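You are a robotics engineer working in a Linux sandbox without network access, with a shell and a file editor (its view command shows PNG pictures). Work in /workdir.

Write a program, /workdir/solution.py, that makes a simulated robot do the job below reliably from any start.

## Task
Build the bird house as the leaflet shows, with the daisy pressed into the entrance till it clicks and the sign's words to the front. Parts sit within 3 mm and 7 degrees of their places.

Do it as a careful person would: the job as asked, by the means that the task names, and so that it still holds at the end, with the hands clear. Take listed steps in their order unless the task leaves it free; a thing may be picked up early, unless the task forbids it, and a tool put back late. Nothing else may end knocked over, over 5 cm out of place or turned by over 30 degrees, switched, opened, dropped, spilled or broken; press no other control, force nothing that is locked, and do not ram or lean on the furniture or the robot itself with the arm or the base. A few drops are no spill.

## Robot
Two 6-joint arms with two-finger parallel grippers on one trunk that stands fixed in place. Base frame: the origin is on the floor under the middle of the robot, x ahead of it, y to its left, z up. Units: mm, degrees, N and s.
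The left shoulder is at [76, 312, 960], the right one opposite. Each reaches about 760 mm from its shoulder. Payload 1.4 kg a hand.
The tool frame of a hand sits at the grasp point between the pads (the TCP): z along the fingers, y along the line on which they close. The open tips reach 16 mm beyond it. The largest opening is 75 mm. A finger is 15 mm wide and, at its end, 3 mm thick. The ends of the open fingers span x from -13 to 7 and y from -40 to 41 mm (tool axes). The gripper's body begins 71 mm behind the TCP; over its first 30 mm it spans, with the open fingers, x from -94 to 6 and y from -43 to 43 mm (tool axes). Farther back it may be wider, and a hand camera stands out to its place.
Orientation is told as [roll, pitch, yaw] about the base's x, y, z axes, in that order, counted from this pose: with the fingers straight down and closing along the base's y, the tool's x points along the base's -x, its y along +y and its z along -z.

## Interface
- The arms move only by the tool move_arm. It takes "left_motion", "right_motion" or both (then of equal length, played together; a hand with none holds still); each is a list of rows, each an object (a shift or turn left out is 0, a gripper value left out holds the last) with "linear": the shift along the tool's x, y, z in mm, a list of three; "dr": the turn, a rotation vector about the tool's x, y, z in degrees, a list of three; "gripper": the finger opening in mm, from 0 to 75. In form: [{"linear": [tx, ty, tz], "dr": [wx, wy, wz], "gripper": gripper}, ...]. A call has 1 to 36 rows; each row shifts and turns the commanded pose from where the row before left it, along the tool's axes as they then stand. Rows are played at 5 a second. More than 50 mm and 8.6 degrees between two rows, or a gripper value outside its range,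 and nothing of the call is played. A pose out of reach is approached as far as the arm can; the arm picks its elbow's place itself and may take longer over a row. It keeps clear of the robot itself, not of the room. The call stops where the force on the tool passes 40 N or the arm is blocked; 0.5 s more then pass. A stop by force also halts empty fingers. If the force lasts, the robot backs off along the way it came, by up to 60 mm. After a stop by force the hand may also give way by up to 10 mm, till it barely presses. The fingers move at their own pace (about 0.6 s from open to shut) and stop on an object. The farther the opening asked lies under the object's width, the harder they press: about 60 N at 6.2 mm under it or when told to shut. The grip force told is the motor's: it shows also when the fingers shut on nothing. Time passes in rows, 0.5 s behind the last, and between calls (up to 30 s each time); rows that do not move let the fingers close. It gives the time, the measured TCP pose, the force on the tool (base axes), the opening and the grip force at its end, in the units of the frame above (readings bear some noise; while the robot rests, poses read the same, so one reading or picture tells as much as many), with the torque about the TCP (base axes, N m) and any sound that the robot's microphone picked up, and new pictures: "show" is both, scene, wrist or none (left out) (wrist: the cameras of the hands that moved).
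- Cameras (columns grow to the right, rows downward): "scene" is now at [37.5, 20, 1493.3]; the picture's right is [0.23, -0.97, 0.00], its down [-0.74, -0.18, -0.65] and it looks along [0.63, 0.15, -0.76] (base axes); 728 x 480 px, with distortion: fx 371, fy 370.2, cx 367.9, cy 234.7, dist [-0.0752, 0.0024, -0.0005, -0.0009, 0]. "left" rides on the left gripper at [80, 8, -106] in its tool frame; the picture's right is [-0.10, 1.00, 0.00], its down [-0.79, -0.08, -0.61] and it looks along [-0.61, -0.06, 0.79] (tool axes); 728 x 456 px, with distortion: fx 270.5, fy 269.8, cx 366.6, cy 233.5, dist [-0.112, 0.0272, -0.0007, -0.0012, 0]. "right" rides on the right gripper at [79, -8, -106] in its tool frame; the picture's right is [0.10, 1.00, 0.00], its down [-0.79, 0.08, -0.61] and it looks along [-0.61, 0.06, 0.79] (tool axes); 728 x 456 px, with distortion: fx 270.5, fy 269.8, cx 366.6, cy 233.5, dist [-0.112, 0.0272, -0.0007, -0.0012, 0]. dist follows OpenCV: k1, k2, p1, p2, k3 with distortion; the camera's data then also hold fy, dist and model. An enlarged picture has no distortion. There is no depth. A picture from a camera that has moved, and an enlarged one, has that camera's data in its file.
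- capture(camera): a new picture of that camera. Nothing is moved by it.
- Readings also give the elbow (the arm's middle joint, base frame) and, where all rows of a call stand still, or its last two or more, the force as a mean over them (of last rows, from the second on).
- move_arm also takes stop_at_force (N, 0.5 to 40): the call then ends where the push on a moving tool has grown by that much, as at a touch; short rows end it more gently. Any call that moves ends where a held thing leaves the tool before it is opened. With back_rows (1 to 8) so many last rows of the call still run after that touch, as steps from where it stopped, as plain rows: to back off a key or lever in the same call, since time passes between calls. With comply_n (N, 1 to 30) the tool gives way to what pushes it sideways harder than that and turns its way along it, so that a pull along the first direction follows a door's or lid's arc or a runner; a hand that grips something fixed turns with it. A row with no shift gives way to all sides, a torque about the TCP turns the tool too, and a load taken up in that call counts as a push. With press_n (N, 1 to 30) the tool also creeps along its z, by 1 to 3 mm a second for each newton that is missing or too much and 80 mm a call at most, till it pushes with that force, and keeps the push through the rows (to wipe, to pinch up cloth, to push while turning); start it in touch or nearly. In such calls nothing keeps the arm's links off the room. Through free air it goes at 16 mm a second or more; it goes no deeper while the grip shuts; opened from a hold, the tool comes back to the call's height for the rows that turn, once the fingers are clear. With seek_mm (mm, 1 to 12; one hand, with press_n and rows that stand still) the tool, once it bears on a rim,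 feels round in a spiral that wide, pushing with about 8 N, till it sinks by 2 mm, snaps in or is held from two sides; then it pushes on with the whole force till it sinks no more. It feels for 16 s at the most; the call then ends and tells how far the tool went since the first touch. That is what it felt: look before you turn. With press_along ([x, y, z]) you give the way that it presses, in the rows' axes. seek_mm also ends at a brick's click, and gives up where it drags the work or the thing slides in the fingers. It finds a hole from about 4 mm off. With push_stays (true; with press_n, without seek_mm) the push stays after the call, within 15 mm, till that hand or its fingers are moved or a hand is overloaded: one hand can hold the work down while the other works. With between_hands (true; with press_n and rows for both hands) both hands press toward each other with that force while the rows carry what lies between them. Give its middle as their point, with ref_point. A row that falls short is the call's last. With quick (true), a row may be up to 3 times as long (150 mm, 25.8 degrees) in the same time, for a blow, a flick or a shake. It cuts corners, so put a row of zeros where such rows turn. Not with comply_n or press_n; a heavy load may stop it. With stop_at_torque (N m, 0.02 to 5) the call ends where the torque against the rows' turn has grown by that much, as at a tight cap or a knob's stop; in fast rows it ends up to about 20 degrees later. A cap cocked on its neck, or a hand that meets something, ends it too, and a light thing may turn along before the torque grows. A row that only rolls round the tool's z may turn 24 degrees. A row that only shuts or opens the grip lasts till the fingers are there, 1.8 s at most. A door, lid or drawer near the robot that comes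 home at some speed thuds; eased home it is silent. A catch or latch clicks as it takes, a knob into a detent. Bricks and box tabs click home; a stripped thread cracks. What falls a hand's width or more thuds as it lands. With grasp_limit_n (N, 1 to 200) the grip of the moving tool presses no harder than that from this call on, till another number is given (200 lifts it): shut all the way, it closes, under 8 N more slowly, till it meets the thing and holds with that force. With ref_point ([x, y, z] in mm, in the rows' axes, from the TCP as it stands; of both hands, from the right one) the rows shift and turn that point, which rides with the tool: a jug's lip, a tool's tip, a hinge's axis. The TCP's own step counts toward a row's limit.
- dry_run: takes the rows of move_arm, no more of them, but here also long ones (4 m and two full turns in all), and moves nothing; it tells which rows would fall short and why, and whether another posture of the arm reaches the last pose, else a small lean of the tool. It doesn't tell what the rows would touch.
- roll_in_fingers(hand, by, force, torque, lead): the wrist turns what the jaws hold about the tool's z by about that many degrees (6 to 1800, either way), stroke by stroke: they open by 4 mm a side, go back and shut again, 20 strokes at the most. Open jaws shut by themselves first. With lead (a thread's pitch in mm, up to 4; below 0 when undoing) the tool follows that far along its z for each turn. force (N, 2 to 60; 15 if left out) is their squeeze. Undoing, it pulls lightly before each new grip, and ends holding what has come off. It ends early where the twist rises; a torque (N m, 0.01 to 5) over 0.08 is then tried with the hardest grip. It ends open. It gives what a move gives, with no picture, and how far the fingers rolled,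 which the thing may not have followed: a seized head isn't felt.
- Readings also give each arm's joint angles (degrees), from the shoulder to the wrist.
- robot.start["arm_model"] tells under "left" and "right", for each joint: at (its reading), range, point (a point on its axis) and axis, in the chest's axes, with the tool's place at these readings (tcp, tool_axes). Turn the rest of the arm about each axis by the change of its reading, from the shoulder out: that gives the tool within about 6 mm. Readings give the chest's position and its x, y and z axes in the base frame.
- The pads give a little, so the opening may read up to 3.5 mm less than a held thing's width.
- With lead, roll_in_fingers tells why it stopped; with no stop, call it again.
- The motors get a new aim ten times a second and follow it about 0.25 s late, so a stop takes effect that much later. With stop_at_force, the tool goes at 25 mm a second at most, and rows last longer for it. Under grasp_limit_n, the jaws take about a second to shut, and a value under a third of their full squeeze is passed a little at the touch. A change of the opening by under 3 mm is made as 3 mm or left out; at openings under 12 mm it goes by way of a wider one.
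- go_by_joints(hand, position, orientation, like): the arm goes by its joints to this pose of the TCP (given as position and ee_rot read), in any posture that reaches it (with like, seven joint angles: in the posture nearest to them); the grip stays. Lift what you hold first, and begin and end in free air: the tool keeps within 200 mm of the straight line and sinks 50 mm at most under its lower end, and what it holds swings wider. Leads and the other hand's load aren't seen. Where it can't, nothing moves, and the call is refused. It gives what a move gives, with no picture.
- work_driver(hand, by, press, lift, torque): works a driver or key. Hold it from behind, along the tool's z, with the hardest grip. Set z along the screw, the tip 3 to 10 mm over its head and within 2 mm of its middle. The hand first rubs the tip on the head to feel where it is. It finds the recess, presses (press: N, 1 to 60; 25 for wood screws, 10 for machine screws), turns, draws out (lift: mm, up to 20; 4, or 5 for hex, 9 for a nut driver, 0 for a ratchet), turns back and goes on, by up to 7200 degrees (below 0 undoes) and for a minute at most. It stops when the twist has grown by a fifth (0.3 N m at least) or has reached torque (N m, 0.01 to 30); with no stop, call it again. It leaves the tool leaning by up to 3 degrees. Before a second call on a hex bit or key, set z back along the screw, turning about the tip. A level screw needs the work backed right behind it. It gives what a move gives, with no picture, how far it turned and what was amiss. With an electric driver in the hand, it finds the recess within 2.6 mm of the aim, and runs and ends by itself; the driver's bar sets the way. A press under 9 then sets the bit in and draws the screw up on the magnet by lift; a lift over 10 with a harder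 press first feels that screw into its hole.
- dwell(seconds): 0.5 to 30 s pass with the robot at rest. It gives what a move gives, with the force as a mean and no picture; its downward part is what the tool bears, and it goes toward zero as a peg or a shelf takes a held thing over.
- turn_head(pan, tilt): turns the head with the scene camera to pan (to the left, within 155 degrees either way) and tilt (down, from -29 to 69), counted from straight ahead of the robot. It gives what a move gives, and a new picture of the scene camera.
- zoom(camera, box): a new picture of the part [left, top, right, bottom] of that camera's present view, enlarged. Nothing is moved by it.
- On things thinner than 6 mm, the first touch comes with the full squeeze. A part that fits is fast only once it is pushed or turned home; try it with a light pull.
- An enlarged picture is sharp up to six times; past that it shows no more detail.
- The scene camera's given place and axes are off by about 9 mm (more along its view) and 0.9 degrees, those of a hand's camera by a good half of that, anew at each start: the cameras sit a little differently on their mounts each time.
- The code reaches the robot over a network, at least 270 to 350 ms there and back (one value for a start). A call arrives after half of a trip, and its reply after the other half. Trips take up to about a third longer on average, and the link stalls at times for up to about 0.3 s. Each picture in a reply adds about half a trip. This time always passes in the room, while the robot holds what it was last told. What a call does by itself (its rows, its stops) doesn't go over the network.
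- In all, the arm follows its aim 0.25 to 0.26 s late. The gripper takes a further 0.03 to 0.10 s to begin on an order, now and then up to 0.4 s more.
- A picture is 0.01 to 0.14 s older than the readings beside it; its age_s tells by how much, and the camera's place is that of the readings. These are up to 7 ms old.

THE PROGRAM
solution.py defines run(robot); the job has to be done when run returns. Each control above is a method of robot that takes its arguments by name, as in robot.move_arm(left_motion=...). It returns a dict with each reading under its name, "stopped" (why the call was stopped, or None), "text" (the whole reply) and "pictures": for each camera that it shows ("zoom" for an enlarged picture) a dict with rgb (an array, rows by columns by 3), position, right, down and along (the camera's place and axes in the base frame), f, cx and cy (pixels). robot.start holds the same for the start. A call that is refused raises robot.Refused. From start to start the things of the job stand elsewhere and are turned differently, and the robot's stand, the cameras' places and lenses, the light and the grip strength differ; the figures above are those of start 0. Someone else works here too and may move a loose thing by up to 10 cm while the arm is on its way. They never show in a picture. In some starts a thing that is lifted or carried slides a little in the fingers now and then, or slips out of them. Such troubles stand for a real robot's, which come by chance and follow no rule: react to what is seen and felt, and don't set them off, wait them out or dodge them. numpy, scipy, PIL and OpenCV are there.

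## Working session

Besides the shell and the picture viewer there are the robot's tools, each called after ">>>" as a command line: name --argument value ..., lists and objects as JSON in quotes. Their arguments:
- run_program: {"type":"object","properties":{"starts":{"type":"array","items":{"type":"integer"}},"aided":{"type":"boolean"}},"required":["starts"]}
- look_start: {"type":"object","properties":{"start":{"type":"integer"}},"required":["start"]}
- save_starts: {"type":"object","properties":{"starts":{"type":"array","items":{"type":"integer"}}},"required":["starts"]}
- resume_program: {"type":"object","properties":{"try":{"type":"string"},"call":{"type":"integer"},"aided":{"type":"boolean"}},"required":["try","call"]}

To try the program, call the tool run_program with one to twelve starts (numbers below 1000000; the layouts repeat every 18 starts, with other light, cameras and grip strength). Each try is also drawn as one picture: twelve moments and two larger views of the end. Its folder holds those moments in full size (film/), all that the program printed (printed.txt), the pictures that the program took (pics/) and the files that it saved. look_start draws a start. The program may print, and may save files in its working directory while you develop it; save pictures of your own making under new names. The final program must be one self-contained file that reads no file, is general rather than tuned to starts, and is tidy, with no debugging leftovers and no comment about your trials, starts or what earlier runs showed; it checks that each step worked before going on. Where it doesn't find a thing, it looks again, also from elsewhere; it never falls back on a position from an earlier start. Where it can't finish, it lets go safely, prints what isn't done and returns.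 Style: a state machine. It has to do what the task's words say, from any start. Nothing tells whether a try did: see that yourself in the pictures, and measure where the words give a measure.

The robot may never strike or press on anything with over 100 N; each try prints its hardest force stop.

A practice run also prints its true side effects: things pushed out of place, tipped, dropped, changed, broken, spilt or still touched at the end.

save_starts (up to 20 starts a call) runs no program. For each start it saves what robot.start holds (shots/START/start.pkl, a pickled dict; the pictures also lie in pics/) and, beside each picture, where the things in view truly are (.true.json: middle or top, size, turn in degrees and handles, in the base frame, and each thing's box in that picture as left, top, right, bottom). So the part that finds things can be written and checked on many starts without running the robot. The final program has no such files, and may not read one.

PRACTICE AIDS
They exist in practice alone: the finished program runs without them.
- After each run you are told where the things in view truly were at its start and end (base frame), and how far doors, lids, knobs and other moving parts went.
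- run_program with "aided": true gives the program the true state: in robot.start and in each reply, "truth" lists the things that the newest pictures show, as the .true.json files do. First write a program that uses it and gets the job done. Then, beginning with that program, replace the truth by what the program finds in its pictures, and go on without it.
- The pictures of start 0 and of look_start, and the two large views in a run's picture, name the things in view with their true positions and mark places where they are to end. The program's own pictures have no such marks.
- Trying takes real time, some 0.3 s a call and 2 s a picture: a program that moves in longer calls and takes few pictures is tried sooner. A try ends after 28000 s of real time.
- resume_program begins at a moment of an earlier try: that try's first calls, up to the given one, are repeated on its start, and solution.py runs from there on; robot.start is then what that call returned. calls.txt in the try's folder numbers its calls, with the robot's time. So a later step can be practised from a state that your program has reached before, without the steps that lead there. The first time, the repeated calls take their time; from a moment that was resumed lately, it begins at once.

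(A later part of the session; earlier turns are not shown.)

```bash
cd /workdir && cat src/g_hand.py
```

```text
# ---------------------------------------------------------------- what a hand can do

# Where the attempts to enter a place aim, in shares of the slack.
ASIDES = np.array([(0, 0)] * 6 + [(0, 1), (0, -1), (1, 0), (-1, 0), (0, 0)] * 3)
# The ways of the aim onto a rim, round on it and into the place.
TOUCHING, SINKING = np.outer((1.5, 0.2, -1.2, -2.6), Z), np.outer((-4, -5.5), Z)
RUBBING = np.array([apply(turn(Z * 45 * k), (r, 0, -2.8)) for k, r in enumerate([*np.linspace(1.5, 3.5, 16), 2, 0])])
LONGEST_LEAD = 108  # of the aim over the hand; with more the arm counts as blocked
# Where a hand takes its bearings from: its swing, tilt and height.
PLATE_LOOKS = [(0, 12, 185), (-35, 8, 160), (35, 18, 150), (0, 35, 170), (-15, 15, 200), (20, 25, 190)]
BOARD_LOOKS = [(-70, 10, 190), (70, 10, 190), (-45, 15, 200), (45, 15, 200)]


class Hand(Arm):
    """An arm at work.

    While it holds a part, hold is that part's pose in the tool's frame. While it works close to things, refuge is a
    pose in free air that it can go straight back to, and idle is the lag that it has when it touches nothing.
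    """

    def __init__(self, link, name, scene):
        super().__init__(link, name)
        self.scene, self.other = scene, None
        self.part = self.hold = self.first_hold = self.taken_by = self.held_gap = self.refuge = None
        self.idle, self.setbacks = np.eye(4), 0
        self.parking = self.chain.solve(tool_pose((195, 525 * self.side, 1020), 55 * self.side, 5))[0]

    @property
    def parked(self):
        return self.forward(self.parking)[0][0]

    def present_grasp(self):
        return Grasp(inv(self.hold), self.taken_by.width)

    def balls(self, opening=None):
        balls = hand_balls(max(self.gap, opening or 0))
        return np.concatenate([balls, placed(self.part.kind.balls, self.hold)[0]]) if self.part else balls

    def room(self, *but):
        other = self.other
        near = norm(other.pose[:3, 3] - other.parked[:3, 3]) > 60
        return Room(self.scene.obstacles(*but), arm_balls(other, other.joints, other.balls())[0] if near else None)

    def way_to(self, *goals, opening=None, margin=14.0):
        """Poses through free air to the first of the goals that the hand can reach; or None."""
        room, balls = self.room(), self.balls(opening)
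        return next(filter(None, (route(self, goal, room, balls, margin) for goal in goals)), None)

    def travel(self, *goals, opening=None):
        poses = self.way_to(*goals, opening=opening) or self.way_to(*goals, opening=opening, margin=7.0)
        if poses is None:
            raise Trouble(f"the {self.name} arm finds no clear way")
        self.fly(*poses, opening=opening)

    def fly(self, *poses, **options):
        self.refuge = None
        done = self.go(*poses, **options)
        if norm(self.lag[:3, 3]) > 7 or norm(rotvec(self.lag)) > 2:
            self.aim = self.read
        self.idle = self.lag
        self.check_grip()
        if not done:
            raise Trouble(f"the {self.name} arm was stopped on its way")

    def park(self):
        if norm(self.pose[:3, 3] - self.parked[:3, 3]) > 40:
            if self.scene.bases:
                self.travel(self.parked)
            else:
                self.fly(self.parked)

    def ease(self):
        """Takes all push off the hand."""
        self.play([between(self.aim, self.read @ self.idle, share) for share in (0.25, 0.5, 0.75, 1)])

    def back_off(self):
        """Gets out into free air, with the part that the hand still holds."""
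        if self.refuge is not None:
            self.ease()
            if not self.part and self.held_gap and self.gap < self.held_gap + 3:
                self.grip(min(75, self.gap + 10))
            self.fly(self.refuge, speed=8, lag=self.idle)
        if self.scene.bases and self.way_to(self.parked, margin=7.0) is None:
            self.fly(*self.forward(self.chain.raised(self.joints, 6, 2)[None])[0], speed=10, stop_at_force=15)

    def view(self, points=None, margin=12):
        """A picture of the hand's camera, placed in the base frame and enlarged to hold the points."""
        pose = self.pose
        view = self.picture(None if points is None else apply(inv(pose), points), margin)
        view.pose = pose @ self.mount
        return view

    def in_view(self, *but, plate=None):
        """What may hide things from the hand's camera."""
        held = [(hand.part.kind.shape, hand.pose @ hand.hold) for hand in (self, self.other)
                if hand.part and hand.part not in but]
        return self.cover(self.pose) + self.other.cover(self.other.pose) + held + self.scene.cover(*but, plate=plate)

    def take_bearings(self):
        """Learns the arm's errors from looks at the plate and at the board on its side."""
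        good = 0
        for name, looks, enough in (("plate", PLATE_LOOKS, 3), (self.name, BOARD_LOOKS, 5)):
            for look in looks:
                if good < enough:
                    good += self.take_bearing(name, *look, not good)
            if not good:
                raise Trouble(f"the {self.name} hand's camera does not find the plate")

    def take_bearing(self, name, swing, tilt, height, first):
        base = self.scene.bases[name]
        away = base[:3, 3] - self.shoulder
        yaw = np.degrees(np.arctan2(away[1], away[0])) + swing * self.side
        reach = apply(standing(*away, yaw), (-60 - 2 * tilt, 0, 0)) * (1, 1, 0)
        place = self.shoulder * (1, 1, 0) + unit(reach) * min(norm(reach), 420 + 2 * tilt)
        poses = self.way_to(*[tool_pose(place + Z * (PLATE_TOP + height + up), yaw, tilt) for up in (0, 40, -20)],
                            margin=35 if first else 22)
        if poses is None:
            return False
        self.fly(*poses)
        if first and not self.calibrate():
            return False
        doubt = 1.0 if first else 0.5
        view = self.view(apply(base, BASES[name].points), 45 * doubt)
        seen = locate_widely(view, BASES[name], base, doubt, self.in_view(name))
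        if seen.support > 0.6:
            self.learn(base @ inv(seen.pose) @ self.pose, 1 if name == "plate" else 2)
        return seen.support > 0.6

    # ------------------------------------------------------------ seeing things from close by

    def sight_base(self, views, name, pose, cover=()):
        """The pose of a board or the plate, from its own edges or else from what is built on it.

        Gives the supposed pose if next to nothing of it is in view, and None if the views tell against it.
        """
        def fit(shape, *own):
            hiding = [*cover, *self.in_view(*own, plate=pose if name == "plate" else None)]
            near = locate(views, shape, pose, (5, 5, 3, 0.7, 0.7, 2), across(views[0], pose, 12, 1, 4, 1), hiding)
            if near.support > 0.65 or near.shown < 12:
                return near
            return better(near, locate_widely(views[0], shape, pose, 0.7, hiding))

        seen = fit(BASES[name], name)
        built = [part for part in self.scene.standing() if part.step is not None]
        if name == "plate" and built and (seen.support < 0.7 or seen.shown < 25):
            house = fit(self.scene.house(), *built)
            seen = house if house.shown > 12 and (house.support > 0.5 or seen.shown < 12) else seen
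        return pose if seen.shown < 12 else seen.pose if seen.support > 0.5 else None

    def take_note(self, name, base):
        """Learns from a base that has been sighted about where it is known to be. Gives its pose thereafter."""
        known, before = self.scene.bases[name], self.pose
        miss = np.abs(offset(known, base)) / ((10, 10, 10, 3, 3, 3) if name == "plate" else (30, 30, 15, 3, 3, 3))
        if base is not known and miss.max() < 1:
            self.learn(known @ inv(base) @ before, 1.5 if name == "plate" else 3)
            base = self.pose @ inv(before) @ base
        return base

    def find(self, part, pose):
        """The pose of a standing or lying part, or None; what it rests on or beside helps to tell its height."""
        shape, scene = part.kind.shape, self.scene
        name = scene.nearest_base(apply(pose, shape.middle))
        base = self.sight_base([self.view()], name, scene.bases[name])
        anchored = base is not None and base is not scene.bases[name]
        if anchored:
            base = self.take_note(name, base)
            pose = base @ inv(scene.bases[name]) @ pose
        view = self.view(apply(pose, shape.points), 30)
        cover = self.in_view(part, plate=base if name == "plate" else None)
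        seen = better(*[locate([view], shape, pose, (reach / 3, reach / 3, 1.2 if anchored else 3, 1, 1, 3),
                               across(view, pose, reach, 0.7, 6, 2), cover)
                        for reach in ((2, 12) if anchored else (10, 20))])
        if seen.support < 0.65:
            guesses = [shift(0, 0, side * (BOARD_TOP - TABLE_TOP)) @ pose for side in (-1, 1)]
            seen = better(seen, locate([view], shape, guesses, (4, 4, 2, 1, 1, 3), across(view, pose, 16, 0.7, 6, 2),
                                       cover))
        return seen.pose if seen.support > SURE else None

    def sight_held(self, views):
        """Finds where the part sits in the fingers: near where it was taken, unless it has clearly slid down."""
        kind, hand, cover = self.part.kind, self.pose, self.in_view(self.part)
        before, lean, depth = self.first_hold, 4 if kind.rolls else 0.8, 0.7 if self.taken_by.width < 8 else 2.5
        sight = apply(before, kind.mouth).mean(0) - self.mount[:3, 3]
        axes = hand @ turn(Y * np.degrees(np.arctan2(sight[0], sight[2])))
        seen = better(*[locate(order, kind.shape, hand @ before, (1 + reach / 3, 0.7, depth, lean, lean, lean),
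                               ((reach, 0.3), (1, 0.25), None, None, None, None), cover, axes)
                        for order, reach in ((views, 1.5), (views[::-1], 6))], 0.04)
        if seen.support < 0.75:
            down = -unit(hand[2, :3] * (1, 0, 1))
            guesses = [hand @ shift(0, 0, 8) @ turn(Y * tilt) @ shift(down * slide - 8 * Z) @ before @ turn(Z * roll)
                       for slide in range(0, 36, 7) for tilt in (-24, -12, 0, 12, 24)
                       for roll in ((-16, -8, 0, 8, 16) if kind is A_DAISY else (0,))]
            slid = locate(views, kind.shape, guesses, (4, 0.7, 2 * depth, lean, 4, lean),
                          ((5, 0.5), None, None, None, (6, 1.5), None), cover, axes)
            if better(seen, slid) is slid and slid.support * slid.shown > seen.support * seen.shown:
                seen, self.first_hold = slid, inv(hand) @ slid.pose
        if seen.support < SURE:
            raise Trouble(f"the {kind.name} is not to be seen in the fingers")
        self.hold = inv(hand) @ seen.pose
        change = offset(inv(before), inv(self.first_hold))
        if norm(change[:3]) > 7 or norm(change[3:]) > (18 if kind.rolls else 7):
            raise Trouble(f"the {kind.name} has slid in the fingers")

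    def sight_place(self, plan, base):
        """Looks at the held part and at its place. Gives the base's pose and the part's goal, as seen from here."""
        kind, scene, place = self.part.kind, self.scene, plan.goal
        mouths = np.r_[apply(self.pose @ self.hold, kind.mouth),
                       apply(base @ place.slot @ shift(0, 0, place.sink), kind.mouth)]
        views = [self.view(), self.view((mouths[:, None] + 22 * np.r_[np.eye(3), -np.eye(3)]).reshape(-1, 3))]
        self.sight_held(views)
        base = self.sight_base(views, place.base, base)
        if base is None:
            raise Trouble("the plate or board is not where it was")
        strays = []
        for guide in map(scene.built, place.guides):
            pose = base @ guide.seat
            seen = locate(views, guide.kind.shape, pose, guide.kind.wobble, None, self.in_view(guide, plate=base), pose)
            if seen.support > 0.5:
                guide.seat = inv(base) @ seen.pose
            slot = STEPS[guide.step].slot
            strays.append(nearest_twin(guide.kind, guide.seat, slot) @ inv(slot))
        goal = place.slot
        if len(strays) == 1:
            goal = strays[0] @ goal
        elif strays:
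            ends = apply(goal @ shift(0, 0, place.sink), kind.mouth)
            a, b = (apply(stray, end) for stray, end in zip(strays, ends))
            swing = np.degrees(np.cross(unit(ends[1] - ends[0]), unit(b - a))[2])
            goal = shift((a + b) / 2 - ends.mean(0)) @ about(ends.mean(0), turn(Z * swing)) @ goal
        return base, nearest_twin(kind, base @ goal, plan.place.part)

    def sight_seat(self, part, plan):
        """Looks how a part that has been let go sits. Gives its pose on its base; or None."""
        place, kind = plan.goal, part.kind
        known = self.scene.bases[place.base]
        views = [self.view(), self.view(apply(plan.place.part, kind.shape.points))]
        base = self.sight_base(views, place.base, known, [(kind.shape, plan.place.part)])
        base = known if base is None else base
        pose = base @ inv(known) @ plan.place.part
        seen = locate(views, kind.shape, pose, np.array(kind.wobble) * 2,
                      ((2, 0.5), (2, 0.5), (12, 1), None, None, (9, 3) if kind.rolls else None),
                      self.in_view(part, plate=base if place.base == "plate" else None), pose)
        return inv(base) @ seen.pose if seen.support > SURE else None

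    def step_back(self):
        """Moves to where the hand's camera has another view of what is before it."""
        self.travel(*[shift(back) @ self.pose for back in backs(self.pose, 35)[::-1]])

    def look_around(self):
        """Looks for the missing parts from above."""
        for reach, heading in ((300, 0), (420, -30), (460, -55), (440, 0)):
            heading *= self.side
            place = apply(standing(*self.shoulder[:2], 0, heading), (reach, 0, 1030))
            if self.scene.missing() and (poses := self.way_to(tool_pose(place, heading, 15))):
                self.fly(*poses)
                chart = Chart(self.view())
                for part in self.scene.missing():
                    self.scene.hunt(part, chart, None, lambda shape, pose, _: self.view(apply(pose, shape.points), 30))

    # ------------------------------------------------------------ taking and letting go

    def grasp(self, part, grasp, way):
        """Shuts the fingers on a part."""
        self.travel(shift(way.back) @ way.part @ grasp.hand, opening=opening_for(grasp, PICK_PLAY))
        pose = self.find(part, way.part)
        if pose is None:
            self.step_back()
            pose = self.find(part, way.part)
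            if pose is None:
                if part.step is None:
                    part.lose(part.pose)
                raise Trouble(f"the {part.kind.name} is not where it was")
            self.travel(shift(way.back) @ pose @ grasp.hand)
        hand = pose @ grasp.hand
        self.refuge = shift(way.back) @ hand
        self.go(*[shift(way.back * share) @ hand for share in (0.8, 0.55)], speed=12)
        tight = self.gap < grasp.width + 9
        if tight:
            self.settle(shift(way.back * 0.55) @ hand, 0.8)
        self.go(shift(way.back * 0.3) @ hand, hand, speed=8, lag=between(np.eye(4), self.lag, 1.0 if tight else 0.7))
        if self.settle(hand) > 4 and not grasp.low:
            raise Trouble(f"the fingers are stopped short of the {part.kind.name}")
        self.idle = self.lag
        if grasp.low:
            self.go(shift(0, 0, -4) @ hand, speed=3, lag=self.idle)
        self.grip(0)
        self.hold = self.first_hold = nudge(offset(self.pose, hand) * (1, 0, 1, 0, 1, 0)) @ inv(grasp.hand)
        self.taken_by, self.held_gap, self.setbacks = grasp, self.gap, 0
        if abs(self.gap - grasp.width + 1.6) > 3.2 or self.gap < 1.5:
            raise Trouble(f"the fingers missed the {part.kind.name}")

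    def take(self, part, plan):
        self.grasp(part, plan.grasp, plan.pick)
        self.part, part.held, hand = part, True, self.pose
        self.fly(shift(part.out / 2) @ hand, shift(part.out) @ hand, speed=9, lag=self.lag)

    def check_grip(self):
        if self.part and self.gap < max(1.0, self.held_gap - 8):
            part, self.part = self.part, None
            part.lose(self.pose)
            raise Trouble(f"the {part.kind.name} has slipped from the fingers")

    def put_down(self):
        """Lowers the held part onto the nearest bare piece of board or table and lets it go there."""
        kind, hand, room = self.part.kind, self.pose, self.room()
        lowest = apply(hand @ self.hold, kind.solid.points)[:, 2].min()
        spots = sorted(grid((300, 30), (300, 30), None), key=norm)
        goals = [shift(spot + Z * (self.scene.ground(hand[:3, 3] + spot) + 9 - lowest)) @ hand for spot in spots]
        self.travel(*itertools.compress(goals, room.gap(placed(self.balls(75), goals)) > 8))
        self.go(shift(0, 0, -12) @ self.pose, speed=5, lag=self.idle)
        self.let_go(self.present_grasp(), Way(0, self.pose @ self.hold, Z * 60))

    def let_go(self, grasp, way, play=PLACE_PLAY):
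        """Opens the fingers and draws them away from the part, as far as the arm reaches."""
        self.grip(opening_for(grasp, play))
        if self.part:
            self.part.lose(way.part)
            self.part = None
        poses = [shift(way.back * share) @ self.pose for share in (0.3, 0.6, 1)]
        self.fly(*poses[:1 + (self.solve(poses[1:])[1] > 0).sum()], speed=10, lag=self.idle)

    def set_right(self, part, grasp, way, motion):
        """Moves a part that is built in by a little."""
        self.grasp(part, grasp, way)
        goal = shift(Z) @ motion @ self.pose
        self.go(goal, speed=3, lag=self.idle)
        self.settle(goal, 0.6)
        self.idle = self.lag
        self.let_go(grasp, way)
        part.seat = inv(self.scene.bases["plate"]) @ motion @ self.scene.pose_of(part)

    # ------------------------------------------------------------ putting parts in

    def carry(self, plan):
        """Brings the held part before its place. Gives the base's pose as the hand's camera shows it."""
        place, out = plan.goal, plan.goal.out
        rim = apply(plan.place.part @ shift(0, 0, place.sink - 12), self.part.kind.mouth)
        stands = [shift(out + unit(out) * more) @ plan.place.part @ inv(self.hold) for more in (27, 12, 0)]
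        self.travel(*[stand for stand in stands[:2] if self.sees(stand, rim).any()], stands[2])
        base = self.take_note(place.base, self.sight_place(plan, self.scene.bases[place.base])[0])
        self.refuge = self.pose
        return base

    def height(self, goal):
        """How far the held part is from its goal, along the way in."""
        return (inv(goal) @ self.pose @ self.hold)[2, 3]

    def lead(self, goal, shifts):
        """Takes the aim, row by row, to where the held part is so shifted from a goal. Gives its height then."""
        self.play([read @ self.idle for read in self.reads_for([goal @ shift(s) @ inv(self.hold) for s in shifts])])
        self.check_grip()
        return self.height(goal)

    def hover(self, goal, height):
        """Brings the held part to a height over its goal, always from above, so that the arm lags alike.

        Tells whether it hangs free there.
        """
        now, hand = self.height(goal), self.pose
        rise = [shift(goal[:3, 2] * (height + 12 - now)) @ hand] if now < height + 8 else []
        self.go(*rise, goal @ shift(0, 0, height + 10) @ inv(self.hold), speed=9, lag=self.idle)
        now = self.lead(goal, np.outer(np.add(height, (6, 3, 1, 0)), Z))
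        self.refuge = shift(goal[:3, 2] * 18) @ self.pose
        if now > height + 1.8 and self.lead(goal, np.outer(np.add(height, (-1.7, -3.4)), Z)) > now - 1.0:
            return False
        self.idle = self.lag
        return True

    def felt(self, goal, sink, touches):
        """Moves a goal to the height at which the held part has touched its rim.

        It moves by turns along the way in and along the line of sight, about which a picture tells least.
        """
        if not touches:
            return goal
        heights = sorted((inv(goal) @ touch @ self.hold)[2, 3] for touch in touches[-3:])
        excess = heights[len(heights) // 2] - sink
        way = axis = goal[:3, 2]
        if len(touches) % 2 == 0 and abs(excess) < 4.5:
            sight = unit(apply(self.pose @ self.hold, self.part.kind.mouth).mean(0) - (self.pose @ self.mount)[:3, 3])
            way = axis + 20 * (sight @ axis) * sight
        return shift(way * excess / (way @ axis)) @ goal

    def enter(self, plan, base):
        """Tries till the held part has entered its place. Gives its goal."""
        kind, sink, touches = self.part.kind, plan.goal.sink, []
        seen = nearest_twin(kind, base @ plan.goal.slot, plan.place.part)
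        for attempt, aside in enumerate(ASIDES):
            if not self.hover(self.felt(seen, sink, touches), sink + (10 if attempt == 0 else 3.5)):
                touches.append(self.pose)
                continue
            base, seen = self.sight_place(plan, base)
            goal = self.felt(seen, sink, touches)
            miss = np.abs(apply(inv(goal) @ self.pose @ self.hold, kind.mouth) - kind.mouth)[:, :2]
            if (miss > kind.slack + 1.3).any() or not 0.5 < self.height(goal) - sink < 7:
                continue
            aim = goal @ shift(*aside * kind.slack, sink)
            if self.lead(aim, TOUCHING) < -0.6 and self.lead(aim, SINKING) < -3.1:
                return goal
            touches.append(self.pose)
            entered = min(-3.1, self.height(aim) - 1.5)
            if kind not in PANELS and self.lead(aim, np.r_[RUBBING, SINKING]) < entered:
                return goal
        raise Trouble(f"the {kind.name} does not go in")

    def push_home(self, goal, sink):
        """Lowers a part that has entered its place, presses it down if it needs that and takes the push off it."""
        kind, short = self.part.kind, self.present_grasp().shortfall(sink)
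        goal, axis, entered, force = goal @ shift(0, 0, short), goal[:3, 2], self.pose, 0
        start = self.height(goal)
        while force <= kind.push and (height := self.height(goal)) > (1.5 if short > 3 else -8):
            stride = np.clip(height + (short <= 3), 3, 6 if height > start - 4 else 12)
            self.go(*[shift(axis * (height - start - stride * share)) @ entered for share in (0.5, 1)], speed=6,
                    lag=self.idle @ self.strain(-axis * force))
            self.check_grip()
            if height - self.height(goal) < min(stride / 2, 2):
                if self.height(goal) < 5 and force >= kind.push - 4:
                    break
                force += 4
        height = self.height(goal)
        self.go(shift(axis * 2) @ self.pose, speed=6, lag=self.idle)
        if not -7 < height < 0.45 * sink:
            raise Trouble(f"the {kind.name} sticks on its way in")
        if kind in CROWN:
            self.settle(shift(axis * (height - start + 1)) @ entered)
            self.idle = self.lag

    def press_home(self, goal):
        """Presses the held part till it clicks, while the other hand holds the work down and against the push."""
        axis, helper = goal[:3, 2], self.other
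        home, rest = self.reads_for([goal @ shift(0, 0, 1) @ inv(self.hold)])[0] @ self.idle, helper.aim

        def press(force, weight=14):
            lead = helper.strain(axis * 0.7 * force - Z * weight)
            aims = {self: home @ self.strain(-axis * force),
                    helper: between(rest, rest @ lead, min(1, LONGEST_LEAD / norm(lead[:3, 3])))}
            before = {hand: hand.read for hand in aims}
            reply = self.link.call("move_arm", **{
                f"{hand.name}_motion": hand.motion([between(hand.aim, aim, k / 4) for k in (1, 2, 3, 4, 4, 4)])
                for hand, aim in aims.items()})
            for hand in aims:
                hand.aim = (before if reply["stopped"] else aims)[hand]
            return reply

        clicked = False
        for force in range(0, 37, 3):
            reply = press(force)
            clicked = re.search(r"heard:.*(snap|click)", reply["text"])
            if clicked or reply["stopped"] or self.height(goal) < -12:
                break
        for share in (0.7, 0.35, 0):
            if not reply["stopped"]:
                reply = press(force * share, 14 if share else 8)
        helper.ease()
        if not clicked:
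            raise Trouble(f"the {self.part.kind.name} does not click")

    def lay_down(self, plan, base):
        """Lowers the held part onto a flat top."""
        for height in (12, -1.5):
            goal = nearest_twin(self.part.kind, base @ plan.goal.slot, plan.place.part)
            self.go(shift(0, 0, height) @ goal @ inv(self.hold), speed=6, lag=self.idle)
            if height > 0:
                self.idle = self.lag
                base, _ = self.sight_place(plan, base)
        self.ease()

    # ------------------------------------------------------------ moving the plate

    def stroke(self, handle, path):
        """How the hand gets the plate farthest along a path by a built-in part: cost, grasp, way and plate poses."""
        scene, plate = self.scene, path[0]
        usable, best = usable_grasps(self, handle.kind)[:8], None
        fixed = self.room("plate", *[part for part in scene.parts if part.step is not None])
        for twin in handle.kind.twins:
            found = ways(self, handle.kind, usable, scene.pose_of(handle), Z * 5, self.room(handle), PICK_PLAY, [twin])
            for grasp, way in found.items():
                hands = np.array(path) @ inv(plate) @ way.part @ grasp.hand
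                joints, slack = self.solve(np.r_[hands, shift(backs(hands[0])[1]) @ hands])
                fine = (slack > 7) & (fixed.gap(arm_balls(self, joints, hand_balls(40))) > 8)
                length = np.argmin(np.r_[fine.reshape(2, -1).all(0), False])
                cost = grasp.cost + way.cost - length
                if length > 1 and (best is None or cost < best[0]):
                    best = cost, grasp, way, path[:length]
        return best

    def shove(self, handle, grasp, way, path):
        """Takes the plate along a path by a built-in part."""
        self.grasp(handle, grasp, way)
        grip, self.refuge = inv(path[0]) @ self.pose, None
        self.go(*[shift(0, 0, -2) @ plate @ grip for plate in path[1:]], speed=10, lag=self.idle, stop_at_force=20)
        for last in (False, False, False, True):
            guess = self.pose @ inv(grip)
            view = self.view()
            seen = locate([view], PLATE, guess, (6, 6, 2, 1, 1, 6), across(view, guess, 14, 1, 14, 1.5),
                          self.in_view("plate", plate=guess))
            if seen.support < SURE:
                self.ease()
                break
            plate = self.scene.bases["plate"] = standing(*seen.pose[:2, 3], PLATE_TOP, yaw_of(seen.pose))
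            further = path[-1] @ inv(plate) @ self.pose
            there = (np.abs(offset(plate, path[-1])) < (4, 4, 9, 9, 9, 2.5)).all()
            if last or there or self.solve([further])[1][0] < 2:
                upright = seen.pose @ inv(path[0]) @ way.part @ grasp.hand
                self.go(upright, speed=6, lag=self.idle)
                self.settle(upright, 1.5)
                self.idle = self.lag
                break
            self.go(further, speed=6, lag=self.lag)
        self.let_go(grasp, way._replace(back=backs(self.pose)[1]))
```

```bash
cd /workdir && cat src/e_plan.py; cat dev/rp.py; cat mk.sh; cat dev/t46.py
```

```text
# ---------------------------------------------------------------- planning clear moves

def finger_balls():
    """Small balls (x, y, z, radius) over both faces of the finger that closes from +y."""
    rows = []
    for z in (16, 12, 7, 1, -6, -14, -23, -33, -45, -57):
        back = np.interp(z, (-55, -33, 16), (-88, -52, -6))
        thick = np.interp(z, (-60, -46, -12, 16), (24, 22, 7.7, 2.5))
        margin = np.interp(z, (-50, 16), (3, 1))
        for x in np.linspace(back, 6, 3 + int((6 - back) / 14)):
            rows += [(x, 0, z, 1), (x, thick, z, margin)]
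    return np.array(rows)


FINGER_BALLS = finger_balls()
TABLE = hull(block(2000, 2400, 700, TABLE_TOP, 800)), np.eye(4)
STAND = hull(block(*2 * STAND_CORNER[:2], 600, STAND_CORNER[2]))
# The leaflet on its stand, the nail lamp and the plants, from the middle between the two boards.
CUSHION = np.sign(oval(2, 2, corners=16)) * np.abs(oval(2, 2, corners=16)) ** 0.5
SCENERY = hull(Prism([(190, TABLE_TOP), (420, TABLE_TOP), (300, 1040)], -220, 230, UPRIGHT),
               Prism(CUSHION * (93, 106) + (146, -578), TABLE_TOP, 795),
               Prism(CUSHION * (83, 90) + (148, -578), 795, 843),
               block(400, 900, TABLE_TOP, 1050, 540, -700))


def hand_balls(opening):
    finger = FINGER_BALLS + (0, opening / 2, 0, 0)
    return np.concatenate([finger, finger * (1, -1, 1, 1), BODY_BALLS])


def arm_balls(arm, joints, balls):
    """The hand's balls and those of the forearm, for rows of joint readings."""
    return with_forearm(balls, *arm.forward(np.reshape(joints, (-1, 6)))[:2])


class Room:
    """What stands in the way: shapes at their poses, and the balls of the other arm."""

    FAR = 36.0

    def __init__(self, things, balls=None):
        self.solids, self.balls = [(solid, inv(pose)) for shape, pose in things for solid in shape.solids], balls

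    def gap(self, balls):
        """For each row of balls the least distance to anything."""
        flat = balls.reshape(-1, 4)
        gap = np.full(len(flat), self.FAR)
        reach = flat[:, 3:] + self.FAR
        for solid, back in self.solids:
            p = apply(solid.back @ back, flat[:, :3])
            near = (p + reach > (*solid.outline.min(0), solid.low)) & (p - reach < (*solid.outline.max(0), solid.high))
            near = np.flatnonzero(near.all(1))
            if len(near):
                gap[near] = np.minimum(gap[near], solid.depth(apply(back, flat[near, :3])) - flat[near, 3])
        if self.balls is not None:
            for ball in self.balls:
                gap = np.minimum(gap, norm(flat[:, :3] - ball[:3]) - flat[:, 3] - ball[3])
        return gap.reshape(balls.shape[:-1]).min(-1)


def route(arm, goal, room, balls, margin=14.0):
    """True poses that lead the hand clear to the goal, by way of raised postures where needed; or None."""
    (end,), (slack,) = arm.solve([goal])
    ends = np.array([arm.joints, end])
    end_gaps, end_places = room.gap(arm_balls(arm, ends, balls)), arm.forward(ends)[0][:, :3, 3]
    if slack < margin / 6 or end_gaps[1] < -4:
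        return None
    legs, least_slack = {}, min(arm.chain.room(ends).min(), 2) - 1

    def leg(a, b):
        if (a, b) not in legs:
            steps = int(np.abs(np.subtract(a, b) * (3, 3, 2, 1.5, 1.5, 1)).max() / 7) + 2
            joints = np.linspace(a, b, steps)
            away = norm(arm.forward(joints)[0][:, None, :3, 3] - end_places)
            needed = np.minimum(margin, (end_gaps - 1.5 + 0.15 * away).min(1))
            free = arm.chain.room(joints).min() > least_slack
            legs[a, b] = joints[1:] if free and (room.gap(arm_balls(arm, joints, balls)) >= needed).all() else None
        return legs[a, b]

    def climbs(joints):
        """Chains of postures that lead up from one, straight at first or not, each with its cost."""
        (lifted,), (room_left,) = arm.solve(shift(0, 0, 50) @ arm.forward(joints[None])[0])
        for cost, chain in [(0, [joints]), (12, [joints, lifted])][:1 + (room_left > 2)]:
            yield cost, list(map(tuple, chain))
            for lift, fold in itertools.product((4, 9, 15, 24, 35), (0, 18)):
                yield cost + lift + fold, list(map(tuple, chain + [arm.chain.raised(chain[-1], lift, fold)]))

    for _, stations in sorted((a + b, up + down[::-1]) for (a, up), (b, down) in itertools.product(*map(climbs, ends))):
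        pairs = list(zip(stations, stations[1:]))
        if all(leg(*pair) is not None for pair in sorted(pairs, key=lambda pair: norm(np.subtract(*pair)))):
            return [pose for pair in pairs for pose in arm.forward(leg(*pair))[0]][:-1] + [goal]
    return None


Way = collections.namedtuple("Way", "cost part back")
Plan = collections.namedtuple("Plan", "cost arm grasp pick place goal")
PICK_PLAY, PLACE_PLAY, RISE, HOVER = 14, 8, 35, 18


def opening_for(grasp, play):
    return min(75, grasp.width + play)


def backs(hand, length=45.0):
    """The shifts by which an open hand may leave a part: along its fingers, more upward, or straight up."""
    return [unit(up * Z - hand[:3, 2]) * length for up in (0, 1.5, 50)]


@functools.cache
def usable_grasps(arm, kind):
    """The grasps at which the open hand is clear of the part itself, and its camera sees the mouth and beyond."""
    own = Room([(kind.solid, np.eye(4))])
    return [g for g in kind.grasps if own.gap(placed(hand_balls(opening_for(g, PICK_PLAY)), g.hand))[0] > 0
            and arm.sees(g.hand, kind.mouth).all() and arm.sees(g.hand, kind.mouth - 20 * Z).any()]


def screened(arm, kind, grasp, part, room):
    """Whether things hide the mouth of a part at this pose from the camera of the hand that holds it."""
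    eye = (part @ grasp.hand @ arm.mount)[:3, 3]
    lines = [np.linspace((*point, 4), (*eye, 4), 24)[2:] for point in apply(part, kind.mouth)]
    return (room.gap(np.array(lines)) < 0).all()


def ways(arm, kind, chosen, pose, out, room, play, twins=None, sink=0):
    """For each chosen grasp that works with the part at this pose, its best Way.

    The shift out frees the part. With sink, the part is to be put in that deep there.
    """
    options = [(grasp, pose @ twin) for grasp in chosen for twin in twins or kind.twins
               if (pose @ twin @ grasp.hand)[2, 2] < 0.4]
    if not options:
        return {}
    hands = np.array([part @ shift(0, 0, grasp.shortfall(sink)) @ grasp.hand for grasp, part in options])
    joints, slack = arm.solve(hands)
    clear = (slack > 3) & (room.gap(arm_balls(arm, joints, BODY_BALLS)) > 0.5)
    options, hands = list(itertools.compress(options, clear)), hands[clear]
    if not options:
        return {}
    stations = np.array([[hand] + [shift(out * share) @ part @ grasp.hand for share in (0.5, 1)]
                         + [shift(back * share) @ hand for back in backs(hand) for share in (0.3, 0.6, 1)]
                         for (grasp, part), hand in zip(options, hands)])
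    joints, slack = arm.solve(stations.reshape(-1, 4, 4))
    found = {}
    for (grasp, part), hand, joints, slack in zip(options, hands, joints.reshape(-1, 12, 6), slack.reshape(-1, 12)):
        if slack[:3].min() < 3:
            continue
        balls = arm_balls(arm, joints, hand_balls(opening_for(grasp, play)))
        gap = room.gap(balls)
        gap[3:][Room([(kind.solid, part)]).gap(balls[3:]) <= 0] = 0
        blind = 3 if sink and screened(arm, kind, grasp, part @ shift(0, 0, sink + 4), room) else 0
        for n, back in enumerate(backs(hand)):
            used = [0, 1, 2, 3 + 3 * n, 4 + 3 * n, 5 + 3 * n]
            if slack[used].min() > 3 and gap[used].min() > 0.5:
                cost = blind + 8 / slack[used].min() + 4 / (1 + gap[used].min()) + 0.3 * abs(n - (grasp.width > 66))
                if grasp not in found or cost < found[grasp].cost:
                    found[grasp] = Way(cost, part, back)
    return found


def pick_ways(arm, part, chosen, room):
    """The ways in which the arm can take a part; of a part that it holds, the one in which it has it."""
    if part.held:
        return {arm.present_grasp(): Way(0, None, None)} if arm.part is part else {}
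    return ways(arm, part.kind, chosen, part.pose, part.out, room, PICK_PLAY)


def place_ways(arm, kind, chosen, goal, room, play=PLACE_PLAY):
    return ways(arm, kind, chosen, goal.pose, goal.out, room, play, sink=goal.sink)


def best_plan(arm, picks, places, goal):
    return min((Plan(grasp.cost + picks[grasp].cost + places[grasp].cost + goal.cost, arm, grasp, picks[grasp],
                     places[grasp], goal) for grasp in picks if grasp in places), key=cost_of, default=None)


def cost_of(option):
    return np.inf if option is None else option.cost


def direct_plan(arms, part, goal, room):
    """The best way to take a part to its goal with one grasp; or None."""
    best = None
    for arm in arms:
        usable = usable_grasps(arm, part.kind)
        for first in range(0, 1 if part.held else len(usable), 16):
            if cost_of(best) < usable[first].cost + goal.cost + 1:
                break
            picks = pick_ways(arm, part, usable[first:first + 16], room)
            best = min(best, best_plan(arm, picks, place_ways(arm, part.kind, picks, goal, room), goal), key=cost_of)
    return best


def detour_plan(arms, part, goal, stops, room):
    """The first leg of a way to the goal on which the part is put down and taken anew, once or twice; or None."""
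    def at(place, play):
        return {arm: place_ways(arm, part.kind, usable_grasps(arm, part.kind), place, room, play) for arm in arms}

    def leg(picks, places, end):
        return min((best_plan(arm, picks[arm], places[arm], end) for arm in arms), key=cost_of)

    picks = {arm: pick_ways(arm, part, usable_grasps(arm, part.kind), room) for arm in arms}
    at_goal = at(goal, PLACE_PLAY)
    if not any(picks.values()) or not any(at_goal.values()):
        return None
    at_stops = [at(stop, PICK_PLAY) for stop in stops]
    firsts = [leg(picks, {arm: place_ways(arm, part.kind, picks[arm], stop, room) for arm in arms}
                  if part.held else found, stop) for stop, found in zip(stops, at_stops)]
    onward = [cost_of(leg(found, at_goal, goal)) for found in at_stops]
    totals = np.add(list(map(cost_of, firsts)), onward)
    if not np.isfinite(totals).any():
        totals = np.array([first.cost + min([cost_of(leg(found, other, stop)) + cost for stop, other, cost
                                             in zip(stops, at_stops, onward) if cost < np.inf], default=np.inf)
                           if first else np.inf for first, found in zip(firsts, at_stops)])
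    return firsts[totals.argmin()]._replace(cost=totals.min()) if np.isfinite(totals).any() else None
# replay harness: job states with the recorded pictures and readings
exec(open('/workdir/dev/dv.py').read());exec(open('/workdir/dev/probe.py').read().split('_locate=')[0]);exec(open('/workdir/dev/st.py').read())
class Rec:
    def __init__(s,run):
        s.run=run;s.S,s.PL=states(run);s.lines={}
        s.notes={};n=0
        for l in open(f'/workdir/runs/{run}/spy.txt'):
            if l.startswith('#'): s.notes.setdefault(n,[]).append(l[1:].strip())
            else: n=int(l.split()[0]);s.lines[n]=l
        fs=sorted(glob.glob(f'/workdir/runs/{run}/pics/*.png'),key=lambda p:int(p.split('/')[-1].split('_')[0]));fs=[f for f in fs if '/000_' not in f]
        ns=[n for n,l in s.lines.items() if l.split()[1] in ('capture','zoom','turn_head')]
        s.files=dict(zip(ns,fs[len(fs)-len(ns):]));s.keys=list(s.S)
    def job(s,key,n=None):
        j=state(s.S,key);link=type('L',(),{})();link.latest={}
        for o in (j,j.scene,*j.hands): o.link=link
        s.at(j,key[0] if n is None else n);return j
    def at(s,j,n):
        for h in j.hands:
            ps=[p for p in s.PL if p[1]==h.name and p[0]<=n]
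            if not ps: continue
            p=ps[-1];gap=float(re.search(r'gap=([\d.]+)',s.lines[p[0]]).group(1))
            j.link.latest.update({f'{h.name}_position':p[3][:3,3],f'{h.name}_ee_rot':Rotation.from_matrix((p[3]@DOWN)[:3,:3]).as_euler('xyz',degrees=True),f'{h.name}_joint angles':np.insert(p[4],2,0),f'{h.name}_finger_gap':gap})
    def view(s,hand,n):
        v=load(s.files[n]);v.pose=hand.pose@hand.mount;v.call=n;return v
    def places(s):
        """(job, hand, views, call) of every look at a held part and its place"""
        for k,key in enumerate(s.keys):
            if key[1] in('carry','insert'):
                end=s.keys[k+1][0] if k+1<len(s.keys) else 10**6
                ns=[n for n in range(key[0]+1,min(end,max(s.lines))+1) if n in s.files and n+1 in s.files and n-1 not in s.files]
                if ns: j=s.job(key)
                for n in ns:
                    s.at(j,n);h=j.plan.arm
                    yield j,h,[s.view(h,n),s.view(h,n+1)],n+1
RUNS=['028_start21','028_start25','028_start4','028_start44','028_start6','029_start11','029_start12','029_start21','029_start25','029_start4','029_start5']
def inspections(R):
    """(job before the survey with its new bases, the house's view, call)"""
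    L=pickle.load(open(f'/workdir/runs/{R.run}/log.pkl','rb'))
    for k,key in enumerate(R.keys[:-1]):
        if key[1]=='survey' and R.keys[k+1][1]=='choose':
            j=R.job(key);after=state(R.S,R.keys[k+1])
            if not any(p.step is not None for p in j.scene.parts): continue
            j.scene.bases=after.scene.bases
            for p,q in zip(j.scene.parts,after.scene.parts):
                if p.step is None: p.pose,p.step,p.seat=q.pose,q.step,q.seat
            es=[e for e in L if key[0]<e[0]<=R.keys[k+1][0] and e[6] is not None]
            if es:
                v=load(R.files[es[0][2][0][0]]);v.pose=es[0][2][0][1];yield j,v,es[0][0]
#!/bin/bash
# dev build: [-r run call] [experiment files]   (-r embeds the job's state at that call, for resume_program)
cd /workdir; : > /tmp/resume.py
if [ "$1" = -r ]; then python - $2 $3 > /tmp/resume.py <<'P'
import sys,pickle,base64
S=pickle.load(open(f'runs/{sys.argv[1]}/states.pkl','rb'))[0];k=[k for k in S if k[0]==int(sys.argv[2])][0]
print(f'CALL0={k[0]}\nRESUME=({k[1]!r},{base64.b64encode(S[k])!r})');print(k,file=sys.stderr)
P
shift 3; fi
cat src/*.py dev/probe.py /tmp/resume.py "$@" dev/spy.py > solution.py; python -m py_compile solution.py
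exec(open('/workdir/dev/drylib.py').read())
for i in map(int,sys.argv[2:]):
    step=int(sys.argv[1]);job=setup(i,step);sc=job.scene;goal=sc.slot(step);kind=STEPS[step].kind
    print(i,'plate',sc.bases['plate'][:2,3].round(),'left',sc.bases['left'][:2,3].round())
    for part in [p for p in sc.parts if p.kind is kind and p.step is None]:
      for arm in job.hands:
        us=[g for g in usable_grasps(arm,kind) if g.width>60 and not g.low];room=arm.room(part)
        a=pick_ways(arm,part,us,room);b=place_ways(arm,kind,us,goal,room)
        print('  ',part.pose[:2,3].round(),arm.name,'usable',sorted(g.tilt for g in us),'pick',sorted((g.tilt,round(w.cost,1)) for g,w in a.items()),'place',sorted((g.tilt,round(w.cost,1)) for g,w in b.items()))
```

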